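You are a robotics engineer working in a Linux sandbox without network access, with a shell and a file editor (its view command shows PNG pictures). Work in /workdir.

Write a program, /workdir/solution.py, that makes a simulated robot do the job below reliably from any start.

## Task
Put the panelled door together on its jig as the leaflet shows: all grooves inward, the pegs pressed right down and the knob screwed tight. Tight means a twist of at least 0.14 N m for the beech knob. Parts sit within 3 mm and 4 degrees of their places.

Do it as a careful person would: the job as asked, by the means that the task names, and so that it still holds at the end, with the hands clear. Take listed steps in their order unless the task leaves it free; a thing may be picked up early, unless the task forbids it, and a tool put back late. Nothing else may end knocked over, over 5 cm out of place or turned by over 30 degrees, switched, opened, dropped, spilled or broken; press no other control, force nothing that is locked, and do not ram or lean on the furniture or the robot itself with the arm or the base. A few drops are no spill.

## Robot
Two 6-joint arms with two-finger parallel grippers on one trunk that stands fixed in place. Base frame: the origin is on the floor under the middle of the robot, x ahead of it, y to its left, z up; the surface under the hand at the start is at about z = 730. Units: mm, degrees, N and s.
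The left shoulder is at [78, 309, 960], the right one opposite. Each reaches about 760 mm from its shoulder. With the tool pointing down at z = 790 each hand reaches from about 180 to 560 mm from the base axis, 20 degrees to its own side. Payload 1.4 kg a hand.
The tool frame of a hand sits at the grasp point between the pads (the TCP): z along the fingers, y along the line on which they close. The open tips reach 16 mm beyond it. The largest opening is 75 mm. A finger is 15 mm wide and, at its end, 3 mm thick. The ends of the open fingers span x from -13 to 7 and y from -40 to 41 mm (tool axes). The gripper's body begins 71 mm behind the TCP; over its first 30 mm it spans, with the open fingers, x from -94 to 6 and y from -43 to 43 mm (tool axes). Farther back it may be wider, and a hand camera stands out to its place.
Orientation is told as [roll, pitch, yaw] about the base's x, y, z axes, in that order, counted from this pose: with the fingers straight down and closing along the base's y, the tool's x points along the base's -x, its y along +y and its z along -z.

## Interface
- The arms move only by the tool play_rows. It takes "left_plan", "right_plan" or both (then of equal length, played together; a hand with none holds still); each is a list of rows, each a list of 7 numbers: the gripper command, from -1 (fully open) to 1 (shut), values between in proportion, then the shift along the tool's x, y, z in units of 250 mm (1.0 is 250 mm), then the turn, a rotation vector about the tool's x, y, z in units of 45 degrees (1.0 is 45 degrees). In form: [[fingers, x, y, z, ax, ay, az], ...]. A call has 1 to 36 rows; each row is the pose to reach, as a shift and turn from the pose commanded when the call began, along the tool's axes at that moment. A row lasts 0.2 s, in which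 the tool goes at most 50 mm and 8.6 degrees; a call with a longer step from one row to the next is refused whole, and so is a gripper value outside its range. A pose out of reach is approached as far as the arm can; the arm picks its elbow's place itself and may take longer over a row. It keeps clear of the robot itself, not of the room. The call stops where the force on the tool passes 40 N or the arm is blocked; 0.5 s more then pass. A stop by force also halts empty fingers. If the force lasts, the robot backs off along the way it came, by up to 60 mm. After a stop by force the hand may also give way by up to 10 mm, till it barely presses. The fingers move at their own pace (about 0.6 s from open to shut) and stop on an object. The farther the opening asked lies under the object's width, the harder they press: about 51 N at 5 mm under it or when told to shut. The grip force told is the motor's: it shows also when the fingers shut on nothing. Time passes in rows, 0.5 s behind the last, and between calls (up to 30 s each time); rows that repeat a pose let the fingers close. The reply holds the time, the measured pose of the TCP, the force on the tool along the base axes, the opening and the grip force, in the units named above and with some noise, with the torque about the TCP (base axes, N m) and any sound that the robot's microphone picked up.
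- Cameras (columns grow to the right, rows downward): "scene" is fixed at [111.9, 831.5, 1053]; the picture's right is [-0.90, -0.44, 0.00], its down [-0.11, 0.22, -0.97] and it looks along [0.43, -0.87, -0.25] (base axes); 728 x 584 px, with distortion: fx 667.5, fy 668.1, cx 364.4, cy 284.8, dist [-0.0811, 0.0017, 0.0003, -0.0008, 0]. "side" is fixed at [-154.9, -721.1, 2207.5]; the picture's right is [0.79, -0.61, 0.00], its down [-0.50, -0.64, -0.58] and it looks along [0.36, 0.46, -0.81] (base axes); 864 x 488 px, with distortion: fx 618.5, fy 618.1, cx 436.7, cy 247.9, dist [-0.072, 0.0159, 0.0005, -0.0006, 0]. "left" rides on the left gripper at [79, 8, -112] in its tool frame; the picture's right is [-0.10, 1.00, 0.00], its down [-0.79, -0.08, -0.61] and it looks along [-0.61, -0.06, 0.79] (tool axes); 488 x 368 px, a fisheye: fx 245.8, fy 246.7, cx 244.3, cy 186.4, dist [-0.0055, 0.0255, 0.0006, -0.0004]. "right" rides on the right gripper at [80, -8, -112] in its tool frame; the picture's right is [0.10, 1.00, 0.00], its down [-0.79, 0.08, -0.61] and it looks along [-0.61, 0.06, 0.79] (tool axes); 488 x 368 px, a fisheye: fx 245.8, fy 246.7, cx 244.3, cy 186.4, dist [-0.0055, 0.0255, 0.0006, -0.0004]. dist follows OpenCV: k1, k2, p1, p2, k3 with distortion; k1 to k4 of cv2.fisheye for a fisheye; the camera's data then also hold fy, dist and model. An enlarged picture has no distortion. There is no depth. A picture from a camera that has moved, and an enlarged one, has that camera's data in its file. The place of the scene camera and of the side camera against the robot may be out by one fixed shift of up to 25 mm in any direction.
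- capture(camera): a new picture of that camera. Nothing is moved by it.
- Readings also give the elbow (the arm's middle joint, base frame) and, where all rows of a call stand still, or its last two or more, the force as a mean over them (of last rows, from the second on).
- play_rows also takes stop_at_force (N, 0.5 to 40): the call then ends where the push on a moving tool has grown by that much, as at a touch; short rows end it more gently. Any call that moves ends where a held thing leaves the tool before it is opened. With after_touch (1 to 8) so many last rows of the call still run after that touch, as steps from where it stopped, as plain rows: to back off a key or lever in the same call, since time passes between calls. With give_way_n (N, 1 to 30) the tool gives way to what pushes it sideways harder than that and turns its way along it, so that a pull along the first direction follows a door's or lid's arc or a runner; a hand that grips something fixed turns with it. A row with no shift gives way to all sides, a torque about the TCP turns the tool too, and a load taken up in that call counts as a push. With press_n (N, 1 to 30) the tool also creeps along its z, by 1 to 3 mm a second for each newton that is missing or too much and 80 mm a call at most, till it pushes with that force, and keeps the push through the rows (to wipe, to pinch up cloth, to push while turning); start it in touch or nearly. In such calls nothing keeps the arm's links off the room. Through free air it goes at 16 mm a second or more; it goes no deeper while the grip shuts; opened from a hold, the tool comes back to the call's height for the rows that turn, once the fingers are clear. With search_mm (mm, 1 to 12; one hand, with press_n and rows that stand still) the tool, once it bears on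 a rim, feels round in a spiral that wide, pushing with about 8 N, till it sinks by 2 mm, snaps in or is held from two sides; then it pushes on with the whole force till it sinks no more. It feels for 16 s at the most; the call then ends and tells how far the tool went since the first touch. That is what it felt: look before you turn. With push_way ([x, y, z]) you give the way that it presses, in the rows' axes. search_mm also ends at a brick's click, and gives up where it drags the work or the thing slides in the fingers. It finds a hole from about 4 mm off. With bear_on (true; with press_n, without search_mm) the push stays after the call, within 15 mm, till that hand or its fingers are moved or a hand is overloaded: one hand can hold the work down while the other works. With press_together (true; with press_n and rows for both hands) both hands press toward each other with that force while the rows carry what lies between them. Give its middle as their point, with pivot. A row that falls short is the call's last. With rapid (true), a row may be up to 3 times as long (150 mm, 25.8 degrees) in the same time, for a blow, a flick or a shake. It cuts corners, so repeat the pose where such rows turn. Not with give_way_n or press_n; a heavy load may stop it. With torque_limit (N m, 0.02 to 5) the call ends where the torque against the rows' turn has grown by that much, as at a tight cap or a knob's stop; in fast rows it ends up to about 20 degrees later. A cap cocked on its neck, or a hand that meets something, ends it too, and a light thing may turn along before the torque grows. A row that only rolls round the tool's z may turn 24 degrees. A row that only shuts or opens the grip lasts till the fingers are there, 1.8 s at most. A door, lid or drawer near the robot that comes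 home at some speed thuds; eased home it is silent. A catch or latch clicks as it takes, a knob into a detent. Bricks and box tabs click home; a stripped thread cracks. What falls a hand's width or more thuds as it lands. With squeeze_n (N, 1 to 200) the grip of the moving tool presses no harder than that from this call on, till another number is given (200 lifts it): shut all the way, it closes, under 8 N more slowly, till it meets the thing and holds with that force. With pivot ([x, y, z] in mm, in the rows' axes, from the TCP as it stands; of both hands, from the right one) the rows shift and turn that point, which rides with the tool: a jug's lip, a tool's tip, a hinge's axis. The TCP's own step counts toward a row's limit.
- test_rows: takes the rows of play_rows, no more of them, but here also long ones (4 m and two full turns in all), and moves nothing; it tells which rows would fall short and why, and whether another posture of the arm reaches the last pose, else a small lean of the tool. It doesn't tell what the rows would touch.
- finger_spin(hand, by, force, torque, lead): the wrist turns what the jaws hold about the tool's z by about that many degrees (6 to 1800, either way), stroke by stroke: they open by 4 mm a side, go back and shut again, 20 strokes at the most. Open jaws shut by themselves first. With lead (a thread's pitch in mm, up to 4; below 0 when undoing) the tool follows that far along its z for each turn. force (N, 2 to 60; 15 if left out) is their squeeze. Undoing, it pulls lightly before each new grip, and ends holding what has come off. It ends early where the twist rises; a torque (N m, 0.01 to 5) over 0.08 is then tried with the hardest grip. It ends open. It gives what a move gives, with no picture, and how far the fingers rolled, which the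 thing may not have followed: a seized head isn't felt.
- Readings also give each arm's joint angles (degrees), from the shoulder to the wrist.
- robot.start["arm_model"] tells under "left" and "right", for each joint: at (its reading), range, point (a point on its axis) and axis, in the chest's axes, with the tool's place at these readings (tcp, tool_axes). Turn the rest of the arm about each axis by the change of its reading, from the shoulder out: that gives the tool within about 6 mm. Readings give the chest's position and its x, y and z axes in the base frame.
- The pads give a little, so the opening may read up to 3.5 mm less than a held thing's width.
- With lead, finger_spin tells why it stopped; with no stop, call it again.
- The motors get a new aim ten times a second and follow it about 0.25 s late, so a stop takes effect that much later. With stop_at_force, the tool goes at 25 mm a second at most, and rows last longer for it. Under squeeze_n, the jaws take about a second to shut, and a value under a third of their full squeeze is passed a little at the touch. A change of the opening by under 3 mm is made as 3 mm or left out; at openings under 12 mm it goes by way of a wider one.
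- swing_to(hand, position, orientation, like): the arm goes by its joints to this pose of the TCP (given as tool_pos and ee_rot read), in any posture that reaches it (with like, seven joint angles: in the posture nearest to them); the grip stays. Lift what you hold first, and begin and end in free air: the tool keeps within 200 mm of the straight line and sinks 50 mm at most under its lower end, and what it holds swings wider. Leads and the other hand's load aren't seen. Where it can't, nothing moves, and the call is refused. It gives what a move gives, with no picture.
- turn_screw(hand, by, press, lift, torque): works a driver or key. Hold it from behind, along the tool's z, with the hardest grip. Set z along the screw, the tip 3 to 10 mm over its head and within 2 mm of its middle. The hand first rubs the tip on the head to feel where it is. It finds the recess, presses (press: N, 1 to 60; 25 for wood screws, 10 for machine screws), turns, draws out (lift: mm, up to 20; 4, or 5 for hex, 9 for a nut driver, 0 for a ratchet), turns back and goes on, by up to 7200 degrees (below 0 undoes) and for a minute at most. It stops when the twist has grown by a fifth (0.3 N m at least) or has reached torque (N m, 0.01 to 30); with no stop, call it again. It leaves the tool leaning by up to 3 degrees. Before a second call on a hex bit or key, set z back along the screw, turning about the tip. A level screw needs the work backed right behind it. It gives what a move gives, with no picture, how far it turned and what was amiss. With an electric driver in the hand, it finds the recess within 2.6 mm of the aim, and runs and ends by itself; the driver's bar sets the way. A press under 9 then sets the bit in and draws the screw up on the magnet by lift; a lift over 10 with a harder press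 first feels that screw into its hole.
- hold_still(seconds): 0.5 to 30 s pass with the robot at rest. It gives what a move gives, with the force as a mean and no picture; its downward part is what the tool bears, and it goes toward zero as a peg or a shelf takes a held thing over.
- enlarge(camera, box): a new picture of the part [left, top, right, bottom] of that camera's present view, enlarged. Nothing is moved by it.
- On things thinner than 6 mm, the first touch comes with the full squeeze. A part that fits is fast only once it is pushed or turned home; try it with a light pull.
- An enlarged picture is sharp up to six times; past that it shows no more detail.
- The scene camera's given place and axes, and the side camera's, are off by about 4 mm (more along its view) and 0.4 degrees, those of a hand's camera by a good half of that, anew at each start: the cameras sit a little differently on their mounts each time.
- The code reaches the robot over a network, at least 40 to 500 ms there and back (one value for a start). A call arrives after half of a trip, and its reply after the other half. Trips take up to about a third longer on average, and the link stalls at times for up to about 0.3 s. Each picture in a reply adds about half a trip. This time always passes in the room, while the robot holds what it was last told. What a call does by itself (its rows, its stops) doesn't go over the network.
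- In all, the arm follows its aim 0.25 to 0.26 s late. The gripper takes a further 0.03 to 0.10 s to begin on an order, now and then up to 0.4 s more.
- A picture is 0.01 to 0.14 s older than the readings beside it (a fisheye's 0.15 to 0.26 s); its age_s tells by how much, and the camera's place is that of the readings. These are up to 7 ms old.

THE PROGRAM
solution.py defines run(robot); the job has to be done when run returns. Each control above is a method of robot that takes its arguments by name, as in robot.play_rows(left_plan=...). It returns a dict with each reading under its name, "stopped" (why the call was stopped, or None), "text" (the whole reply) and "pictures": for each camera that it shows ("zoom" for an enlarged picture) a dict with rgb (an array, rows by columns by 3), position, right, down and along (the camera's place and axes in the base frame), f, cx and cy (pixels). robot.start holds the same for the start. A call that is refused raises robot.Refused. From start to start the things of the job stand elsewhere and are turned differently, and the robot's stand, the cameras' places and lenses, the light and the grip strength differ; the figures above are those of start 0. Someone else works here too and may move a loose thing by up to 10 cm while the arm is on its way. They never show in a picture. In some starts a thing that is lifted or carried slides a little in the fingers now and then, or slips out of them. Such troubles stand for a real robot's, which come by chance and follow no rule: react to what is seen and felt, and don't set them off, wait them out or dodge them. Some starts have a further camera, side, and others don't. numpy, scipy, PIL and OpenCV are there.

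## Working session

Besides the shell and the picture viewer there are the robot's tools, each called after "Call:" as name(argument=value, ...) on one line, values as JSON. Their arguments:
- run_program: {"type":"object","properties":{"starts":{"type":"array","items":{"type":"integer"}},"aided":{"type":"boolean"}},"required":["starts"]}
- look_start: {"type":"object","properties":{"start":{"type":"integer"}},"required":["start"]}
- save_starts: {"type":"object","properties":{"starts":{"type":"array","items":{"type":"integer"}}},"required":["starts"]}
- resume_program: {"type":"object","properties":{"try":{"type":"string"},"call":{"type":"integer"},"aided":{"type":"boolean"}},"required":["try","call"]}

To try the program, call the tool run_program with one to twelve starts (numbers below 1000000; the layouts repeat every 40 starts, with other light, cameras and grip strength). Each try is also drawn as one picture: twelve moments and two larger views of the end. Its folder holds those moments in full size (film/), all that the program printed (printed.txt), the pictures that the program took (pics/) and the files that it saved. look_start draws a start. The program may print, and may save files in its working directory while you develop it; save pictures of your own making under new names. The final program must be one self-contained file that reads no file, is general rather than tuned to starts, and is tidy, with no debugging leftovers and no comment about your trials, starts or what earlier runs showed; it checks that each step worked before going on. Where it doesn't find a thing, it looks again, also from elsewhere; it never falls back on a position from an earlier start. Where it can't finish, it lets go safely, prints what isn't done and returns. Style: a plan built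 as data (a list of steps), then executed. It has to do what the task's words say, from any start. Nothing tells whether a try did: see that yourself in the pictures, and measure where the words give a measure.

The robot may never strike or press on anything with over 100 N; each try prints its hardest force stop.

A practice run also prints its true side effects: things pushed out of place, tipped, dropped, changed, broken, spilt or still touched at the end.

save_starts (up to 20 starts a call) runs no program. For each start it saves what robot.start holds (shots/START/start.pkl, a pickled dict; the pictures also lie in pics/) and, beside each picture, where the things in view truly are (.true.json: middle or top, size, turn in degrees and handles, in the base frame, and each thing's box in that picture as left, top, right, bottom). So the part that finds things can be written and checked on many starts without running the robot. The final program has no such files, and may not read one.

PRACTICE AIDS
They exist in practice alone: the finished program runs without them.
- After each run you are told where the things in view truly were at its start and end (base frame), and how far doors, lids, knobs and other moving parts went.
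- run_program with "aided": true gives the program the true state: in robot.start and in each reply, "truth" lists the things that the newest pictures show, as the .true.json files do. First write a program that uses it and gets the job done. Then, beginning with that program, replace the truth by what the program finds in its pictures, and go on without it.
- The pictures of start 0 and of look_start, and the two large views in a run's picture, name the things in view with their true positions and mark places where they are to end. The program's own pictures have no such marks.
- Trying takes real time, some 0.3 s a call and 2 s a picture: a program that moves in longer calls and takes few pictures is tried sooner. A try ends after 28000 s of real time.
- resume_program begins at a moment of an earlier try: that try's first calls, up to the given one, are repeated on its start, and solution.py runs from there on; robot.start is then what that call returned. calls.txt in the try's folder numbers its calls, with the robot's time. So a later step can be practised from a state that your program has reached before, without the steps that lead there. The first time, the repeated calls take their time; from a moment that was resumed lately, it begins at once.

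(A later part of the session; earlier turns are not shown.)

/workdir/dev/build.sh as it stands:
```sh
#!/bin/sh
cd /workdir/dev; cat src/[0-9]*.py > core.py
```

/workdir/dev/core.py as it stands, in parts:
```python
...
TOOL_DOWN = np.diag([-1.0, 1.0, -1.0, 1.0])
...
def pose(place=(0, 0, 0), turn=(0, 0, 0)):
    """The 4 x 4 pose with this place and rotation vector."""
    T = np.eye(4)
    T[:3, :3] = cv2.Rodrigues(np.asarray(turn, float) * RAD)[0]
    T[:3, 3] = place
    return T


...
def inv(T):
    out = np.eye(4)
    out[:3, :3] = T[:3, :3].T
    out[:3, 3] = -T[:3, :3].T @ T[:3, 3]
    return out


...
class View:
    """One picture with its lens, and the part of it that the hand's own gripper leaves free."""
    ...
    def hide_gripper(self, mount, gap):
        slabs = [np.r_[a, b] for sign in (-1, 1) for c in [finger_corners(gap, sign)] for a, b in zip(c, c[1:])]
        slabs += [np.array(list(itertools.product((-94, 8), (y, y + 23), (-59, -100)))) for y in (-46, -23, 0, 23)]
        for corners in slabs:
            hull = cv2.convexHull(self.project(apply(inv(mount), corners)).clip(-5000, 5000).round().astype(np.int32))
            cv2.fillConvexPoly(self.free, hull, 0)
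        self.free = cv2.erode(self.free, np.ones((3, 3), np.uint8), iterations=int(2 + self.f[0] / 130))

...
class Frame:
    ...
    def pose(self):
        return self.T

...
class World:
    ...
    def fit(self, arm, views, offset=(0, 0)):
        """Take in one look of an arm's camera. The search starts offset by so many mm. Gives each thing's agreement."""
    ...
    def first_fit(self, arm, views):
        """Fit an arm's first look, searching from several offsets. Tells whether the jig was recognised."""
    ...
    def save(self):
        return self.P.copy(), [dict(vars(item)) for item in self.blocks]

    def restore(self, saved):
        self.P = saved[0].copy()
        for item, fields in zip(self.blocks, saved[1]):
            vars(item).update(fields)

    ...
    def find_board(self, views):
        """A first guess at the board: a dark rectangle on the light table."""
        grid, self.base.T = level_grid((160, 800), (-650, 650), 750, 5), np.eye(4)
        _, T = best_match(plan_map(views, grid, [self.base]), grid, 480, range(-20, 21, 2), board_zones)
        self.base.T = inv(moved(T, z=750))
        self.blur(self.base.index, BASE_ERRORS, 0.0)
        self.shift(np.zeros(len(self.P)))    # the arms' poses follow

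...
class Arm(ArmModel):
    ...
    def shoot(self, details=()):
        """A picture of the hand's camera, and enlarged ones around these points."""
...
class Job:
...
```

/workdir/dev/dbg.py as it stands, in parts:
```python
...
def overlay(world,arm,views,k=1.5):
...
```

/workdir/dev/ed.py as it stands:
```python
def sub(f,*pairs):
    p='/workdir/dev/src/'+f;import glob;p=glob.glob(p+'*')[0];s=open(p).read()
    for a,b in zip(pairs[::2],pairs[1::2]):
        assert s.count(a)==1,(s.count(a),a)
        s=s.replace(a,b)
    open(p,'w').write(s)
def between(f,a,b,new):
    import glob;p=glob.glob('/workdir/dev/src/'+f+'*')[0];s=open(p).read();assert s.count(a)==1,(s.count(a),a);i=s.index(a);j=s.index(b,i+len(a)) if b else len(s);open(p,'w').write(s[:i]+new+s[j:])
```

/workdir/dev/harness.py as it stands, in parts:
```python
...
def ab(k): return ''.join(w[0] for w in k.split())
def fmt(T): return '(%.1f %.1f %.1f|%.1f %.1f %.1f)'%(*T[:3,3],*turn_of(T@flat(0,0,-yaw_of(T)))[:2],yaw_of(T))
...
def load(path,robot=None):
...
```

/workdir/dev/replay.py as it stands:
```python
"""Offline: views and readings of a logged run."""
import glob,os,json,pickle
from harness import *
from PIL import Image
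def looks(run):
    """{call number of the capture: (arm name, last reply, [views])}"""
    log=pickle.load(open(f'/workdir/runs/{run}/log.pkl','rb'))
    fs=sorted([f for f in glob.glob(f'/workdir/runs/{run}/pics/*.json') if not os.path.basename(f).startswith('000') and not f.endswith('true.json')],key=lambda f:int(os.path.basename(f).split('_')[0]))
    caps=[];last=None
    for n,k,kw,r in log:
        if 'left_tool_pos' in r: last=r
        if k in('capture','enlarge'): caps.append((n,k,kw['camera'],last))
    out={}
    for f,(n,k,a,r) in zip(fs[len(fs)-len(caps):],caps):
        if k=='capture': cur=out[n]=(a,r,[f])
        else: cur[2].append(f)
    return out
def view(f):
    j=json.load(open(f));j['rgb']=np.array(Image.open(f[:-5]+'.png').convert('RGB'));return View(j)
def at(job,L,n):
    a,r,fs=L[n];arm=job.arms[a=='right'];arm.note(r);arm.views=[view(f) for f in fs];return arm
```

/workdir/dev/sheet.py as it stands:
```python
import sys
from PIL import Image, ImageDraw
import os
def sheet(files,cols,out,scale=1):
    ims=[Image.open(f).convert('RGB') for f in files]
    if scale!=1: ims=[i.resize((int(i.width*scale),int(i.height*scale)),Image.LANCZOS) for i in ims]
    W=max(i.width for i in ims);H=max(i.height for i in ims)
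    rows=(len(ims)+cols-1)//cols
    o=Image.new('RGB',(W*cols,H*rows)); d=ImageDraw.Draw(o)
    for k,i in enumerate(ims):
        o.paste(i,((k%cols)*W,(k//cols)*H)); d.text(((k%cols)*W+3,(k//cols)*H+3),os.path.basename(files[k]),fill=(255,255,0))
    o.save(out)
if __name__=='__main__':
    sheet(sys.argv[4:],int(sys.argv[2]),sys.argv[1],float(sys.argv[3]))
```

Call:
run_program(starts=[356])

```text
start 356: the program ran to its end; ended at 222 s after 38 calls; force stops 0; side effects: none; picture: runs/060_start356/film.png
truly, at the start (base frame, mm): knob stile middle [482.0, 105.0, 766.0], turned -90.0 degrees; end rail middle [397.0, 327.0, 760.0], turned -90.0 degrees; end rail middle [397.0, 467.0, 760.0], turned -90.0 degrees; middle rail middle [397.0, 397.0, 760.0], turned -90.0 degrees; long muntin middle [259.0, 395.0, 760.0], turned -90.0 degrees; short muntin middle [197.0, 375.0, 760.0], turned -90.0 degrees; long panel middle [463.0, -180.0, 759.0], turned -90.0 degrees; short panel middle [287.0, -127.0, 759.0], turned -90.0 degrees; long panel middle [376.0, -180.0, 759.0], turned -90.0 degrees; short panel middle [287.0, -244.0, 759.0], turned -90.0 degrees; walnut peg middle [207.0, -100.0, 769.0], turned -90.0 degrees; walnut peg middle [207.0, -138.0, 769.0], turned -90.0 degrees; walnut peg middle [207.0, -176.0, 769.0], turned -90.0 degrees; walnut peg middle [207.0, -214.0, 769.0], turned -90.0 degrees; beech knob middle [207.0, -267.0, 765.0], turned -90.0 degrees; door jig board middle [335.0, 105.0, 747.0], turned -90.0 degrees
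truly, at the end (base frame, mm): knob stile middle [482.0, 105.0, 766.0], turned -90.0 degrees; end rail middle [397.0, 327.0, 760.0], turned -90.0 degrees; end rail middle [397.0, 467.0, 760.0], turned -90.0 degrees; middle rail middle [397.0, 397.0, 760.0], turned -90.0 degrees; long muntin middle [259.0, 395.0, 760.0], turned -90.0 degrees; short muntin middle [197.0, 375.0, 760.0], turned -90.0 degrees; long panel middle [463.0, -180.0, 759.0], turned -90.0 degrees; short panel middle [287.0, -127.0, 759.0], turned -90.0 degrees; long panel middle [376.0, -180.0, 759.0], turned -90.0 degrees; short panel middle [287.0, -244.0, 759.0], turned -90.0 degrees; walnut peg middle [207.0, -100.0, 769.0], turned -90.0 degrees; walnut peg middle [207.0, -138.0, 769.0], turned -90.0 degrees; walnut peg middle [207.0, -176.0, 769.0], turned -90.0 degrees; walnut peg middle [207.0, -214.0, 769.0], turned -90.0 degrees; beech knob middle [207.0, -267.0, 765.0], turned -90.0 degrees; door jig board middle [335.0, 105.0, 747.0], turned -90.0 degrees
[37 207s] TROUBLE not found: middle rail, end rail, end rail, long muntin
real 286 s 0@0
```

```bash
cd /workdir; cut -c1-200 runs/060_start356/trace.txt | head -20; python3 dev/sheet.py /tmp/s356.png 3 0.8 $(ls runs/060_start356/look_*.jpg | head -6)
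```

```text
[0 0s] ===== 0 finding the jig
[6 0s] DONE 0 finding the jig (from 0) 
[6 0s] ===== 1 finding the parts
[11 19s]  look l (-3.1 271.8 213.1|10.0 -0.5 -89.4) corr [4.4 0.7 0. ] hs:51/0.57/0.0  [ 0.5 -0.2  0.2] 74.9
[14 47s]  look l (8.6 101.8 215.0|0.4 0.2 90.6) corr [ 1.2  3.6 -0.1] j:59/0.81/0.1 hs:57/0.65/0.0  [-1.   0.2 -0.6] 74.9
[17 74s]  look r (-5.0 -143.3 205.4|11.9 -0.4 89.8) corr [ 2.6 -3.1 -3.3] hs:108/0.81/0.4 ks:64/0.62/0.0 mr:50/0.00/0.0 er:76/0.01/0.0 sm:45/0.27/0.0  [-1.  -1.7 -0.7] 74.9
[19 89s]  look r (-6.5 -301.9 215.4|0.2 -0.4 89.9) corr [ 1.1 -1.3  3.2]   [ 0.2 -0.2  1.1] 74.9
[22 106s]  look l (-65.5 333.3 179.3|-0.8 8.9 0.9) corr [-2.  11.2 -0.2] j:60/0.77/0.8 hs:95/0.81/0.2 ks:46/0.74/0.9 lp:22/0.50/0.1  [ 0.7 -0.7  0.4] 74.9
[24 118s]  look l (103.1 326.6 183.8|0.4 0.1 -0.2) corr [-2.3  4.4 -0.4] j:82/0.85/0.0 hs:75/0.67/0.0 ks:119/0.87/0.4  [-1.3  0.2 -1.2] 74.9
[26 130s]  look l (-62.7 105.3 177.6|-0.0 10.0 -0.1) corr [-0.   3.6 -0.1] j:123/0.80/0.0 hs:88/0.55/0.0 lp:92/0.54/0.0 lp:53/0.57/0.0 sp:68/0.50/0.0 sp:35/0.40/0.0 p:28/0.79/0.8  [1.2 0.4 0.4] 74.9
[28 142s]  look l (106.3 100.6 181.6|-0.4 -0.0 -0.3) corr [-1.   1.3 -1.7] j:111/0.70/0.0 hs:114/0.61/0.0 lp:43/0.70/0.0 lp:80/0.61/0.0 sp:23/0.48/0.0  [0.8 0.7 0.3] 74.9
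[31 162s]  look r (-57.2 -104.4 169.5|0.3 9.6 -0.2) corr [ 1.  -1.8 -4. ]   [ 0.5 -1.4 -0.1] 74.9
[33 178s]  look r (72.1 -100.4 180.3|0.4 -12.1 0.3) corr [-2.2 -0.   1.5] ks:121/0.60/0.0  [-0.7  0.2  0. ] 74.9
[35 193s]  look r (-56.5 -323.4 173.6|0.0 9.6 -0.4) corr [ 1.9 -2.9  0.5] ks:70/0.77/0.9  [-0.8  0.1  0. ] 74.9
[37 207s]  look r (111.2 -319.7 180.2|0.2 -0.2 0.1) corr [ 1.2 -1.1  0.3] hs:78/0.95/0.4 ks:86/0.70/0.0  [-1.9 -1.1  0.2] 74.9
[37 207s] TROUBLE not found: middle rail, end rail, end rail, long muntin
[37 207s] SNAP 
```

View /tmp/s356.png

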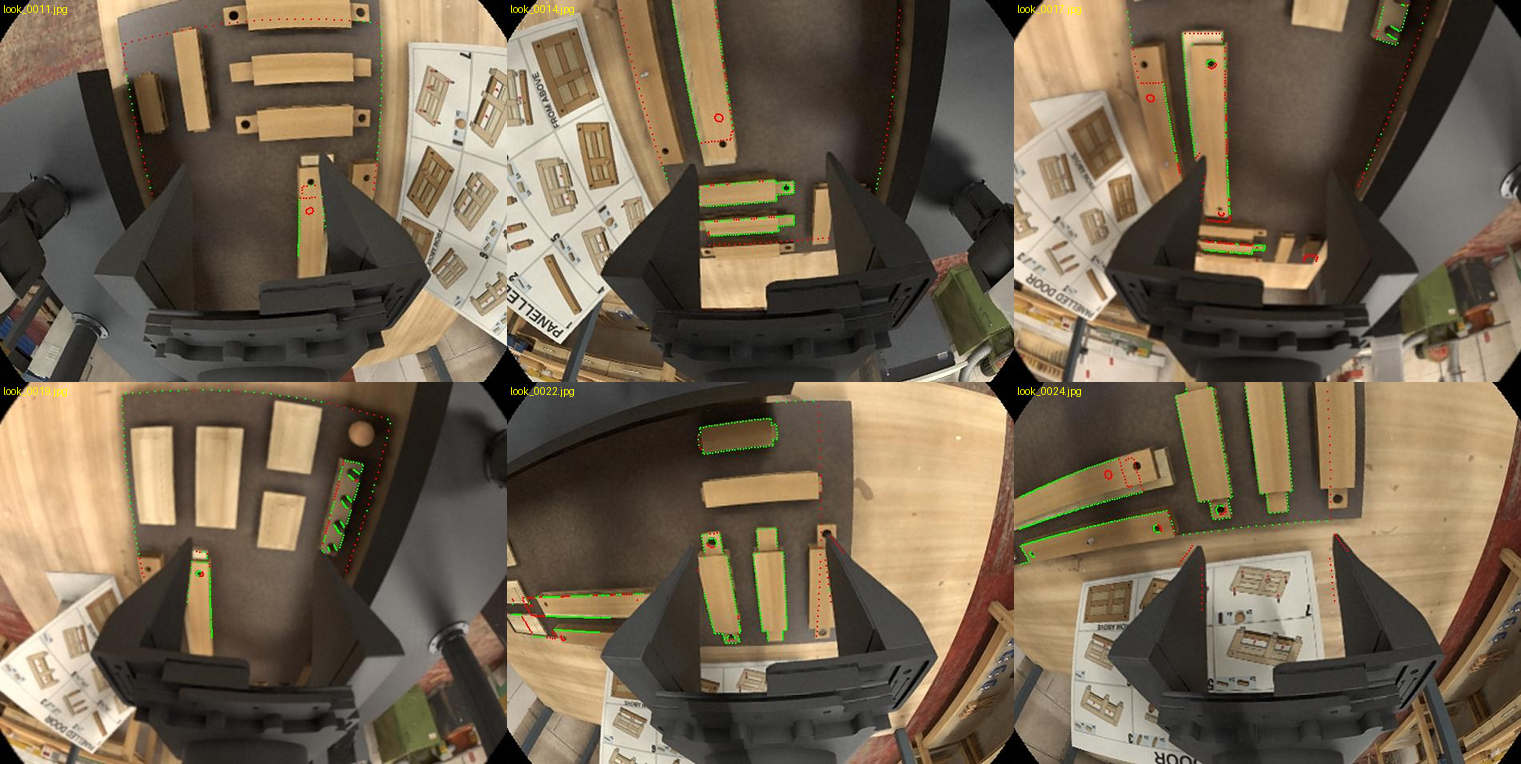

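```bash
cd /workdir; ls shots | tr '\n' ' '; ls /tmp/*.py | wc -l; grep -l first_fit /tmp/*.py dev/*.py; cat dev/dbg.py | head -40
```

```text
0 1 10 11 12 13 14 15 16 17 18 19 2 20 21 22 23 24 25 26 27 28 29 3 30 31 32 33 34 35 36 37 38 39 4 5 6 7 8 9 59
/tmp/a3.py
/tmp/e4.py
/tmp/t6.py
dev/core.py
import numpy as np, cv2
from PIL import Image
import core
def overlay(world,arm,views,k=1.5):
    out=[]
    for v in views:
        im=cv2.resize(v.rgb,None,fx=k,fy=k,interpolation=cv2.INTER_CUBIC)
        for e in world.edges:
            if e.view is not v: continue
            px,J,pm=e.linearise();r=(px*e.normals).sum(1)-e.found
            for p,a,s,m in zip(px,r,e.strength,pm):
                q=np.round((p+.5)*k-.5).astype(int);ok=abs(a)<.4+.4*m and s>.5*v.contrast
                im[max(q[1],0):q[1]+2,max(q[0],0):q[0]+2]=(0,255,0) if ok else (255,0,0)
        out.append(im)
    H=max(i.shape[0] for i in out)
    return np.hstack([np.pad(i,((0,H-i.shape[0]),(0,0),(0,0))) for i in out])
def save(im,f): Image.fromarray(im).save(f)
LAYOUT=[('hinge stile',69,0,90),('knob stile',147,0,90),('end rail',62,222,0),('end rail',62,362,0),('middle rail',62,292,0),('long muntin',-76,290,90),('short muntin',-138,270,90),('long panel',128,-285,90),('long panel',41,-285,90),('short panel',-48,-232,90),('short panel',-48,-349,90),('knob',-128,-372,0)]
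import json,glob,os
def pic(f):
    p=json.load(open(f[:-4]+'.json'));p['rgb']=np.array(Image.open(f).convert('RGB'));return p
def looks(run):
    out=[]
    for f in sorted(glob.glob(f'/workdir/runs/{run}/pics/*.png'),key=lambda f:int(os.path.basename(f).split('_')[0])):
        n,c=os.path.basename(f)[:-4].split('_')[:2]
        if int(n)==0: continue
        if c=='zoom': out[-1][2].append(f)
        else: out.append((int(n),c,[f]))
    return out
```

Call:
save_starts(starts=[356])

```text
shots/356: start.pkl, pics/000_scene.true.json, pics/000_right.true.json, pics/000_left.true.json, pics/000_side.true.json
```

```bash
cd /workdir; cat /tmp/e4.py; cat > dev/first.py <<'E'
"""Offline: find_jig on saved starts, with the start's own pictures."""
import sys;sys.path.insert(0,'/workdir/dev')
from replay import *
import harness;harness.TAP=None
XY={0:(485,55),1:(385,105),5:(335,-45),24:(485,-45)}
for ks,v in (((2,4,33),(485,105)),((3,16,23,37),(385,-45)),((6,13,34),(335,5)),((7,19,22,32),(485,5)),((8,9,17,29),(435,55)),((10,30,35,39),(385,105)),((11,18,26,28),(435,5)),((12,14,15,25,27,31),(435,105)),((20,38),(385,55)),((21,36),(335,105))):
    for k in ks: XY[k]=v
class Stub:
    Refused=KeyError
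    def __init__(s,n,run=None):
        s.start=pickle.load(open(f'/workdir/shots/{n}/start.pkl','rb'));s.run=run
    def capture(s,camera):
        if s.run: return {'pictures':{camera:dbg.pic(sorted(glob.glob(f'/workdir/runs/{s.run}/pics/00[1-6]_{camera}.png'))[0])}}
        return s.start
E
cat > /tmp/b2.py <<'E'
import sys;sys.path.insert(0,'/workdir/dev')
from first import *
r=Stub(356,'060_start356');job=Job(r);W=job.world
views = {name: View(r.capture(camera=name)["pictures"][name]) for name in r.start["pictures"]}
for arm in job.arms: views[arm.name].hide_gripper(arm.mount.T, arm.gap)
W.find_board(views.values());print('board',fmt(inv(W.base.T)),XY[36])
ims=[]
for arm in job.arms:
    v=arm.shoot();before=W.save();print(arm.name,fmt(arm.pose()@TOOL_DOWN),arm.q)
    for offset in itertools.product((0, -30, 30), (0, -40, 40)):
        f=W.fit(arm,v,offset)
        print(offset,sum(fit.hits - 0.5 * fit.count for fit in f.values()),' '.join(f'{ab(k.kind)}:{x.count}/{x.share:.2f}/{x.worst:.1f}' for k,x in f.items() if x.count),fmt(arm.pose()@TOOL_DOWN),fmt(inv(W.base.T)))
        W.restore(before)
    print(W.first_fit(arm,v));ims.append(dbg.overlay(W,arm,v,1.5))
dbg.save(np.hstack(ims),'/tmp/o.png')
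E
OMP_NUM_THREADS=1 python3 /tmp/b2.py
```

```text
import sys;sys.path.insert(0,'/workdir/dev')
from ed import *
sub('3','''(EXP if board''','''(1 if board''')
between('7','''    def find_jig(self):''','''        for x, y in PEG_RACK:
            world.add_thing''','''    def find_jig(self):
        """Guess the board's place from all the cameras; then let each hand's camera recognise the jig."""
        world = self.world
        views = {name: View(self.robot.capture(camera=name)["pictures"][name]) for name in self.robot.start["pictures"]}
        for arm in self.arms:
            views[arm.name].hide_gripper(arm.mount.T, arm.gap)
        world.find_board(views.values())
        for arm in self.arms:
            for y in (100, 0, 200, None):
                if world.first_fit(arm, arm.shoot()):
                    break
                T = None if y is None else arm.viewpoint(np.array([30, y * arm.side, 0]), 370, (0, 45, -45))[1]
                if T is None:
                    raise Trouble("the jig was not found")
                self.use(arm).travel(T)
''')
board (335.0 100.0 750.0|0.0 0.0 0.0) (335, 105)
left (-31.6 36.9 221.9|-0.5 0.1 -0.2) [29.35 12.62 92.39 74.83 89.51 29.16]
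(0, 0) 161.0 b:117/0.68/0.6 j:169/0.99/0.9 hs:112/1.00/1.0 (-30.2 32.4 218.9|1.7 -1.9 2.4) (336.4 103.1 751.0|-0.0 -0.0 -0.6)
(0, -40) 162.0 b:117/0.68/0.6 j:169/1.00/1.0 hs:112/1.00/1.0 (-30.2 32.4 218.8|1.7 -1.9 2.4) (336.4 103.1 751.0|-0.0 0.0 -0.6)
(0, 40) 162.0 b:117/0.68/0.6 j:169/1.00/1.0 hs:112/1.00/1.0 (-30.2 32.4 218.8|1.7 -1.9 2.4) (336.4 103.1 751.0|-0.0 -0.0 -0.6)
(-30, 0) 162.0 b:117/0.68/0.6 j:169/1.00/1.0 hs:112/1.00/1.0 (-30.2 32.4 218.8|1.7 -1.9 2.4) (336.4 103.1 751.0|-0.0 -0.0 -0.6)
(-30, -40) 162.0 b:117/0.68/0.6 j:169/1.00/1.0 hs:112/1.00/1.0 (-30.2 32.4 218.9|1.7 -2.0 2.4) (336.4 103.1 751.0|-0.0 -0.0 -0.6)
(-30, 40) 69.0 b:111/0.48/0.0 j:151/0.81/0.0 hs:112/0.71/0.0 (-31.3 67.5 219.3|1.8 -2.1 2.6) (334.8 69.2 750.6|0.0 0.0 -1.7)
(30, 0) 161.5 b:118/0.68/0.6 j:169/1.00/1.0 hs:112/1.00/1.0 (-30.2 32.4 218.8|1.7 -1.9 2.4) (336.5 103.1 751.0|-0.0 -0.0 -0.6)
(30, -40) 161.5 b:118/0.68/0.6 j:169/1.00/1.0 hs:112/1.00/1.0 (-30.2 32.4 218.8|1.7 -1.9 2.4) (336.4 103.1 751.0|-0.0 -0.0 -0.6)
(30, 40) 162.0 b:117/0.68/0.6 j:169/1.00/1.0 hs:112/1.00/1.0 (-30.2 32.4 218.9|1.7 -1.9 2.4) (336.3 103.1 751.0|-0.0 -0.0 -0.6)
True
right (-76.6 -191.0 271.3|0.5 0.1 0.6) [41.13 11.52 82.24 85.99 89.56 41.14]
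(0, 0) 140.0 b:107/0.59/0.2 j:177/0.97/0.9 hs:104/0.96/0.4 (-76.3 -194.1 270.9|-2.0 -1.7 -0.7) (337.2 104.8 750.5|0.0 0.0 -0.1)
(0, -40) 141.5 b:107/0.59/0.2 j:178/0.97/0.9 hs:104/0.96/0.5 (-76.3 -194.1 270.8|-2.0 -1.7 -0.8) (337.2 104.8 750.5|0.0 0.0 -0.1)
(0, 40) 9.0 b:118/0.32/0.0 j:185/0.57/0.0 hs:103/0.67/0.0 (-75.4 -176.4 278.6|1.8 -0.8 1.9) (337.0 99.5 749.2|0.0 0.0 -1.0)
(-30, 0) 97.5 b:109/0.58/0.3 j:179/0.82/0.0 hs:103/0.81/0.5 (-75.3 -201.5 274.5|-0.6 -1.2 0.3) (335.0 107.9 748.9|-0.0 0.0 -0.7)
(-30, -40) 140.5 b:107/0.59/0.2 j:178/0.97/0.9 hs:104/0.96/0.5 (-76.3 -194.1 270.8|-2.0 -1.7 -0.7) (337.2 104.8 750.5|0.0 0.0 -0.1)
(-30, 40) 6.0 b:118/0.30/0.0 j:185/0.57/0.0 hs:103/0.66/0.0 (-75.7 -176.3 278.4|1.8 -0.9 1.9) (337.1 99.4 749.3|0.0 0.0 -1.0)
(30, 0) 141.5 b:107/0.59/0.2 j:178/0.97/0.9 hs:104/0.96/0.5 (-76.3 -194.1 270.8|-2.0 -1.7 -0.8) (337.2 104.8 750.5|0.0 0.0 -0.1)
(30, -40) 142.0 b:107/0.59/0.2 j:177/0.98/0.9 hs:104/0.96/0.4 (-76.3 -194.1 270.8|-2.0 -1.7 -0.8) (337.2 104.8 750.5|0.0 0.0 -0.1)
(30, 40) 8.0 b:118/0.33/0.0 j:185/0.57/0.0 hs:103/0.65/0.0 (-75.4 -176.4 278.7|1.8 -0.8 1.9) (337.0 99.5 749.2|0.0 0.0 -1.0)
True
```

View /tmp/o.png

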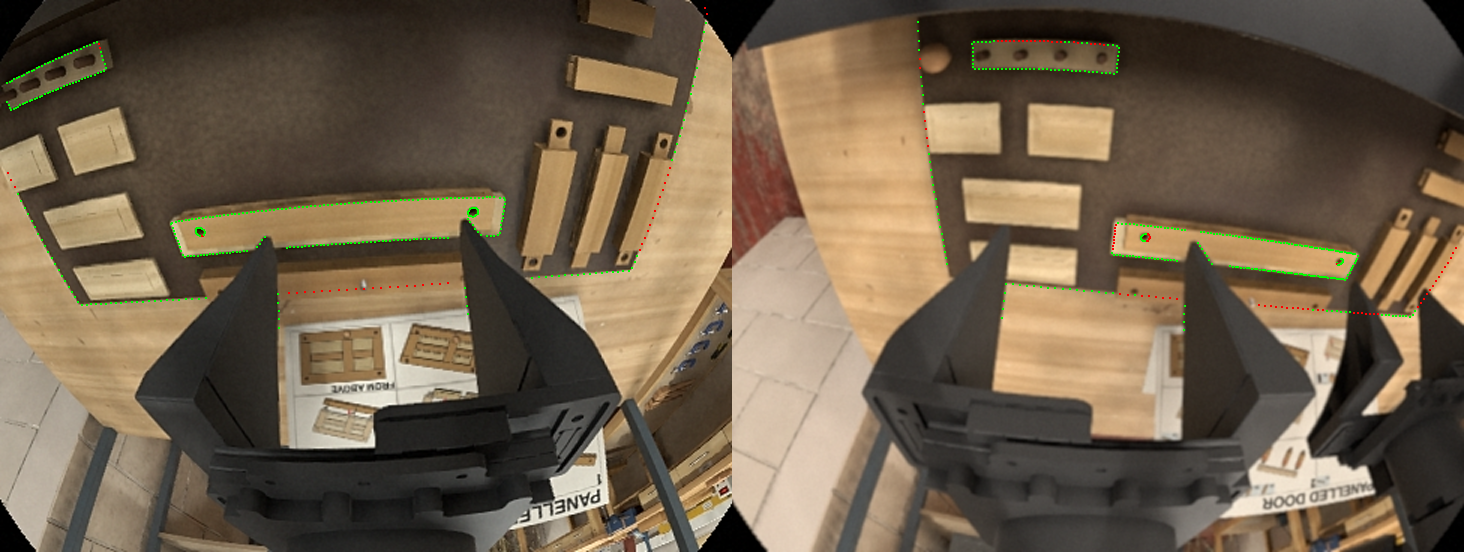

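```bash
cd /workdir; cat > /tmp/b3.py <<'E'
import sys;sys.path.insert(0,'/workdir/dev')
from first import *
ns=[int(x) for x in sorted(os.listdir('/workdir/shots'),key=int)][int(sys.argv[1])::2]
for n in ns:
    r=Stub(n);job=Job(r);W=job.world
    views = {name: View(r.capture(camera=name)["pictures"][name]) for name in r.start["pictures"]}
    for arm in job.arms: views[arm.name].hide_gripper(arm.mount.T, arm.gap)
    W.find_board(views.values());s=f'{n} {len(views)} {(inv(W.base.T)[:2,3]-XY[n%40]).round()}'
    for arm in job.arms:
        v=arm.shoot();before=W.save();res=[]
        for offset in itertools.product((0, -30, 30), (0, -40, 40)):
            f=W.fit(arm,v,offset);res.append((sum(fit.hits - 0.5 * fit.count for fit in f.values()),f,W.save(),arm.pose()[:3,3]));W.restore(before)
        res.sort(key=lambda r:-r[0]);best=res[0];W.restore(best[2])
        d=lambda b:f'{b[0]:.0f} '+' '.join(f'{ab(k.kind)}:{x.count}/{x.share:.2f}/{x.worst:.1f}' for k,x in b[1].items() if x.count and k.kind!='board')+f' b{b[1][W.board].hits}'
        wrong=[b for b in res if np.linalg.norm(b[3]-best[3])>10]
        s+=f' | {arm.name[0]} {d(best)} n{9-len(wrong)}'+(f' W{wrong[0][1][W.jig].share:.2f}/{wrong[0][1][W.jig].worst:.1f}' if wrong else '')
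    print(s,(inv(W.base.T)[:2,3]-XY[n%40]).round(),flush=True)
E
export OMP_NUM_THREADS=1; (python3 /tmp/b3.py 0 > /tmp/b3a.txt &  python3 /tmp/b3.py 1 > /tmp/b3b.txt; wait); cat /tmp/b3a.txt /tmp/b3b.txt | sort -n
```

```text
0 4 [15. 15.] | l 132 j:81/0.90/0.4 hs:59/1.00/1.0 b151 n9 | r 154 j:146/0.99/0.9 hs:65/0.98/0.8 b123 n6 W0.76/0.0 [2. 1.]
1 4 [ 0. -5.] | l 94 j:152/0.99/0.9 hs:66/1.00/1.0 b84 n9 | r 123 j:170/0.98/0.9 hs:78/0.99/1.0 b71 n5 W0.79/0.0 [2. 1.]
2 4 [35. -5.] | l 154 j:157/0.96/0.9 hs:70/1.00/1.0 b125 n8 W0.60/0.4 | r 144 j:163/0.97/0.9 hs:102/0.99/1.0 b67 n5 W0.87/0.0 [ 8. -7.]
3 4 [0. 0.] | l 106 j:149/0.97/0.9 hs:90/0.97/1.0 b86 n8 W0.74/0.0 | r 134 j:185/0.99/1.0 hs:108/0.97/0.8 b73 n5 W0.75/0.0 [ 1. -0.]
4 4 [25.  5.] | l 134 j:144/0.97/0.9 hs:53/1.00/1.0 b125 n6 W0.36/0.0 | r 145 j:176/0.98/0.8 hs:104/0.99/1.0 b55 n4 W0.86/0.0 [-1.  0.]
5 4 [0. 5.] | l 138 j:159/0.99/0.9 hs:79/1.00/1.0 b80 n6 W0.74/0.0 | r 132 j:142/0.98/1.0 hs:107/0.98/0.8 b69 n4 W0.69/0.0 [2. 1.]
6 4 [ 0. -5.] | l 134 j:159/0.99/0.9 hs:79/1.00/1.0 b70 n8 W0.79/0.0 | r 140 j:150/1.00/1.0 hs:114/1.00/1.0 b55 n5 W0.82/0.0 [-1. -0.]
7 4 [15. -5.] | l 151 j:158/0.97/0.9 hs:67/0.99/1.0 b126 n9 | r 164 j:149/0.99/0.9 hs:75/1.00/1.0 b132 n7 W0.70/0.0 [ 1. -0.]
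8 4 [15.  5.] | l 122 j:53/1.00/1.0 hs:86/0.99/1.0 b126 n9 | r 150 j:146/0.95/0.8 hs:78/0.97/1.0 b126 n6 W0.71/0.0 [-1.  0.]
9 4 [ 10. -15.] | l 151 j:145/0.99/0.9 hs:69/1.00/1.0 b132 n9 | r 165 j:154/0.98/0.9 hs:77/0.99/1.0 b122 n6 W0.57/0.0 [-2. -2.]
10 4 [5. 0.] | l 88 j:144/0.99/0.9 hs:63/1.00/1.0 b81 n9 | r 120 j:179/0.98/0.9 hs:85/1.00/1.0 b72 n6 W0.60/0.1 [-1.  1.]
11 4 [ 5. 15.] | l 124 j:74/1.00/1.0 hs:110/0.98/1.0 b103 n9 | r 162 j:164/0.95/0.8 hs:87/0.98/1.0 b124 n7 W0.72/0.0 [1. 2.]
12 4 [10. 20.] | l 140 j:145/0.98/0.9 hs:52/1.00/1.0 b134 n9 | r 167 j:155/0.99/1.0 hs:67/1.00/1.0 b125 n6 W0.77/0.0 [-1.  5.]
13 4 [ 5. 10.] | l 145 j:163/0.99/0.9 hs:88/0.95/0.9 b99 n9 | r 135 j:143/0.99/0.8 hs:107/1.00/1.0 b64 n5 W0.82/0.0 [4. 2.]
14 4 [5. 5.] | l 110 j:137/0.86/0.5 hs:48/0.96/1.0 b129 n9 | r 156 j:180/0.97/0.9 hs:108/0.97/0.9 b68 n5 W0.89/0.5 [ 0. -0.]
15 4 [15. -5.] | l 130 j:142/0.94/0.8 hs:49/0.98/1.0 b135 n7 W0.74/0.1 | r 154 j:154/0.90/0.7 hs:81/1.00/1.0 b134 n7 W0.74/0.0 [-0. -5.]
16 4 [-5.  0.] | l 110 j:160/0.99/0.9 hs:93/0.99/0.9 b78 n9 | r 126 j:127/0.97/0.6 hs:107/0.96/0.6 b75 n3 W0.74/0.1 [ 1. -1.]
17 4 [0. 0.] | l 120 j:145/0.90/0.7 hs:56/0.96/1.0 b122 n9 | r 137 j:180/0.88/0.5 hs:110/0.96/0.9 b72 n4 W0.77/0.0 [ 0. -2.]
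18 4 [-10. -10.] | l 120 j:77/1.00/1.0 hs:111/0.97/0.9 b95 n9 | r 172 j:173/0.99/1.0 hs:80/0.95/0.9 b127 n6 W0.65/0.0 [-2. -0.]
19 4 [25.  0.] | l 86 j:41/1.00/1.0 hs:63/1.00/1.0 b97 n6 W0.71/0.7 | r 136 j:161/0.94/0.7 hs:102/1.00/1.0 b58 n6 W0.84/0.0 [0. 3.]
20 4 [30.  0.] | l 108 j:69/0.99/1.0 hs:111/1.00/1.0 b89 n5 W0.84/0.9 | r 116 j:163/1.00/1.0 hs:91/0.97/0.8 b75 n6 W0.77/0.0 [5. 4.]
21 4 [20.  5.] | l 138 j:175/0.98/0.9 hs:112/0.90/0.2 b90 n9 | r 152 j:182/1.00/1.0 hs:98/1.00/1.0 b73 n6 W0.62/0.0 [2. 2.]
22 4 [ 0. 20.] | l 152 j:157/0.93/0.7 hs:67/0.99/1.0 b119 n9 | r 164 j:135/1.00/1.0 hs:70/1.00/1.0 b142 n8 W0.46/0.0 [-1. -1.]
23 4 [ 0. -5.] | l 78 j:148/0.96/0.9 hs:86/0.90/0.3 b69 n9 | r 98 j:136/0.97/0.9 hs:74/0.93/0.5 b75 n5 W0.57/0.0 [ 1. -2.]
24 4 [-10. -20.] | l 116 j:79/1.00/1.0 hs:109/0.99/1.0 b81 n5 W0.78/0.1 | r 106 j:97/0.91/0.9 hs:58/0.93/0.9 b105 n6 W0.83/0.0 [-1. -1.]
25 4 [-10.  -5.] | l 144 j:145/0.97/0.9 hs:65/0.97/1.0 b139 n7 W0.78/0.0 | r 142 j:164/0.95/0.8 hs:87/0.97/0.9 b104 n5 W0.77/0.0 [-2.  5.]
26 4 [-5. -5.] | l 122 j:58/1.00/1.0 hs:91/0.99/1.0 b120 n7 W0.78/0.8 | r 182 j:173/1.00/1.0 hs:85/0.99/1.0 b127 n8 W0.81/0.0 [-0.  0.]
27 4 [ 25. -15.] | l 138 j:139/0.99/0.9 hs:53/1.00/1.0 b134 n9 | r 136 j:135/0.91/0.8 hs:67/1.00/1.0 b130 n8 W0.36/0.0 [ 0. -1.]
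28 4 [10.  0.] | l 118 j:72/1.00/1.0 hs:109/0.99/0.9 b93 n8 W0.75/0.2 | r 180 j:165/0.99/1.0 hs:89/1.00/1.0 b133 n5 W0.73/0.0 [-1.  1.]
29 4 [25.  5.] | l 118 j:58/1.00/1.0 hs:92/1.00/1.0 b110 n6 W0.98/1.0 | r 174 j:162/1.00/1.0 hs:72/1.00/1.0 b128 n9 [3. 0.]
30 4 [  5. -10.] | l 110 j:162/0.99/0.9 hs:91/0.96/1.0 b90 n9 | r 116 j:165/1.00/1.0 hs:74/1.00/1.0 b73 n5 W0.67/0.4 [-1.  1.]
31 4 [-5.  0.] | l 105 j:51/1.00/1.0 hs:81/1.00/1.0 b104 n9 | r 148 j:146/0.96/0.9 hs:76/0.97/1.0 b130 n7 W0.51/0.0 [-0. -0.]
32 4 [10.  0.] | l 118 j:64/1.00/1.0 hs:93/1.00/1.0 b114 n8 W0.76/0.0 | r 150 j:147/0.98/0.9 hs:77/0.99/1.0 b116 n7 W0.66/0.0 [0. 1.]
33 4 [5. 5.] | l 134 j:141/0.98/0.9 hs:55/0.96/1.0 b130 n8 W0.84/0.0 | r 138 j:138/0.99/1.0 hs:55/1.00/1.0 b104 n6 W0.75/0.0 [-3.  5.]
34 4 [20. 10.] | l 140 j:190/0.94/0.9 hs:77/0.96/1.0 b94 n9 | r 130 j:141/0.99/1.0 hs:104/0.98/0.8 b70 n5 W0.71/0.0 [5. 1.]
35 4 [10.  0.] | l 93 j:156/0.97/0.9 hs:76/0.86/0.9 b81 n7 W0.63/0.0 | r 99 j:160/0.97/0.9 hs:86/0.95/0.9 b67 n6 W0.57/0.0 [-1. -3.]
36 4 [0. 0.] | l 166 j:181/0.99/0.9 hs:112/1.00/1.0 b84 n9 | r 159 j:186/0.99/0.9 hs:107/0.97/1.0 b73 n6 W0.58/0.0 [ 1. -0.]
37 4 [ 35. -10.] | l 111 j:99/1.00/1.0 hs:115/1.00/1.0 b68 n7 W0.72/0.0 | r 120 j:182/0.95/0.9 hs:108/0.95/0.6 b83 n4 W0.63/0.2 [ 1. -0.]
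38 4 [-10.   0.] | l 80 j:146/0.99/0.9 hs:50/1.00/1.0 b79 n9 | r 137 j:159/1.00/1.0 hs:91/1.00/1.0 b71 n3 W0.78/0.0 [-1.  1.]
39 4 [ 0. -5.] | l 117 j:160/0.99/0.9 hs:81/1.00/1.0 b90 n9 | r 152 j:182/1.00/1.0 hs:106/1.00/1.0 b63 n3 W0.82/0.0 [-0.  1.]
356 4 [ 0. -5.] | l 161 j:169/0.99/0.9 hs:112/1.00/1.0 b80 n8 W0.81/0.0 | r 140 j:177/0.98/0.9 hs:103/0.95/0.5 b62 n6 W0.55/0.0 [ 2. -0.]
```

```bash
cd /workdir; python3 - <<'E'
import sys;sys.path.insert(0,'/workdir/dev')
from ed import *
between('4','''            results.append((sum(fit.hits - 0.5 * fit.count for fit in fits.values()), offset))''','''    def fit_widely''','''            results.append((sum(fit.hits - 0.5 * fit.count for fit in fits.values()), fits[self.jig], fits[self.board], self.save()))
            self.restore(before)
        _, jig, board, after = max(results, key=lambda r: r[0])
        found = jig.count > 30 and jig.share > 0.83 and jig.worst > 0.3 and board.hits > 35
        if found:
            self.restore(after)
        return found

''')
E
sh dev/build.sh; sed -n '/tossed short muntin at (-72/,$p' runs/058*/trace.txt | cut -c1-150 | head -16; python3 dev/sheet.py /tmp/s.png 3 0.8 $(ls runs/058_start327/look_*.jpg | awk -F_ '$NF>"0315.jpg"' | sed -n '1p;2p;3p;5p;7p;11p')
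```

```text
[315 890s] tossed short muntin at (-72.2 105.1 34.0|6.9 6.2 7.6)
[317 896s]  look l (-23.2 117.5 143.0|-9.8 0.6 89.8) corr [-0.4 -0.4  0.1] sm:0/0.00/0.0 F(-28.0 78.5 0.0|0.0 0.0 7.9) [-0.2  0.4 -0.5] 59.4
[319 902s]  look l (-9.4 86.1 152.9|0.2 -0.4 45.5) corr [ 0.3  0.8 -0.1] hs:126/0.69/0.3 sm:0/0.00/0.0 F(-28.0 78.5 0.0|0.0 0.0 7.9) [ 1.7 -0.2  0.8] 
[321 912s]  look l (6.1 134.3 206.4|-10.0 0.6 89.6) corr [-0.6 -0.7 -0.2] hs:17/0.76/1.0 sm:0/0.00/0.0 F(-28.0 78.5 0.0|0.0 0.0 7.9) [1.6 0.5 0.5] 59.
[324 930s]  look r (-5.2 -185.7 198.9|25.2 -0.5 89.9) corr [-0.1 -0.4  0.6] sm:0/0.00/0.0 F(-28.0 78.5 0.0|0.0 0.0 7.9) [ 0.2 -0.5 -0.4] 0.0
[327 947s]  look l (-6.0 268.9 213.5|10.1 -0.4 -89.7) corr [0.3 0.2 0.4] sm:0/0.00/0.0 F(-28.0 78.5 0.0|0.0 0.0 7.9) [-0.4  0.1 -0.6] 59.4
[330 963s]  look r (-58.6 -269.9 202.9|-9.7 -15.0 91.0) corr [-0.5  0.9 -0.3] sm:0/0.00/0.0 F(-28.0 78.5 0.0|0.0 0.0 7.9) [-0.9 -1.4 -1.1] 0.0
[333 980s]  look l (-90.6 103.7 183.5|-0.3 -0.3 0.3) corr [0.2 1.  0.3] sm:0/0.00/0.0 sp:19/0.79/0.8 F(-28.0 78.5 0.0|0.0 0.0 7.9) [0.  0.4 0.1] 59.4
[335 988s]  look l (35.9 98.4 173.6|-0.5 -25.5 -0.1) corr [-1.1 -2.1  0.1] sm:0/0.00/0.0 lp:59/0.75/0.4 F(-28.0 78.5 0.0|0.0 0.0 7.9) [-0.4 -1.5  0.5]
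[338 1007s]  look r (-88.6 -103.1 181.3|0.6 -0.3 -0.1) corr [0.1 0.2 0.2] sm:0/0.00/0.0 sp:17/0.71/0.7 F(-28.0 78.5 0.0|0.0 0.0 7.9) [-0.1  0.6 -0.3] 
[340 1016s]  look r (35.1 -100.6 172.3|0.3 -25.0 0.5) corr [-1.1  1.7 -0. ] sm:0/0.00/0.0 F(-28.0 78.5 0.0|0.0 0.0 7.9) [-1.2 -0.4 -0.2] 0.0
[340 1016s]  found (-69.9 103.3 0.0|0.0 0.0 172.8) (-74, 90, 15, 90)
[340 1016s] > pick short muntin right off-17 tilt-32
[343 1026s]  look r (-88.3 103.9 49.8|-4.2 -31.6 -7.4) corr [ 0.8 -1.6 -1.5] sm:46/0.52/0.0 F(-69.0 108.0 0.0|0.0 0.0 172.0) [-0.7 -0.6  0.3] 36.1
[343 1026s] < pick False
[347 1043s]  look l (-61.7 150.1 146.3|-9.9 -0.2 90.2) corr [0.6 1.2 0.5] hs:52/0.67/0.2 sm:0/0.00/0.0 F(-69.0 108.0 0.0|0.0 0.0 172.0) [ 0.7  0.5 -0.
```

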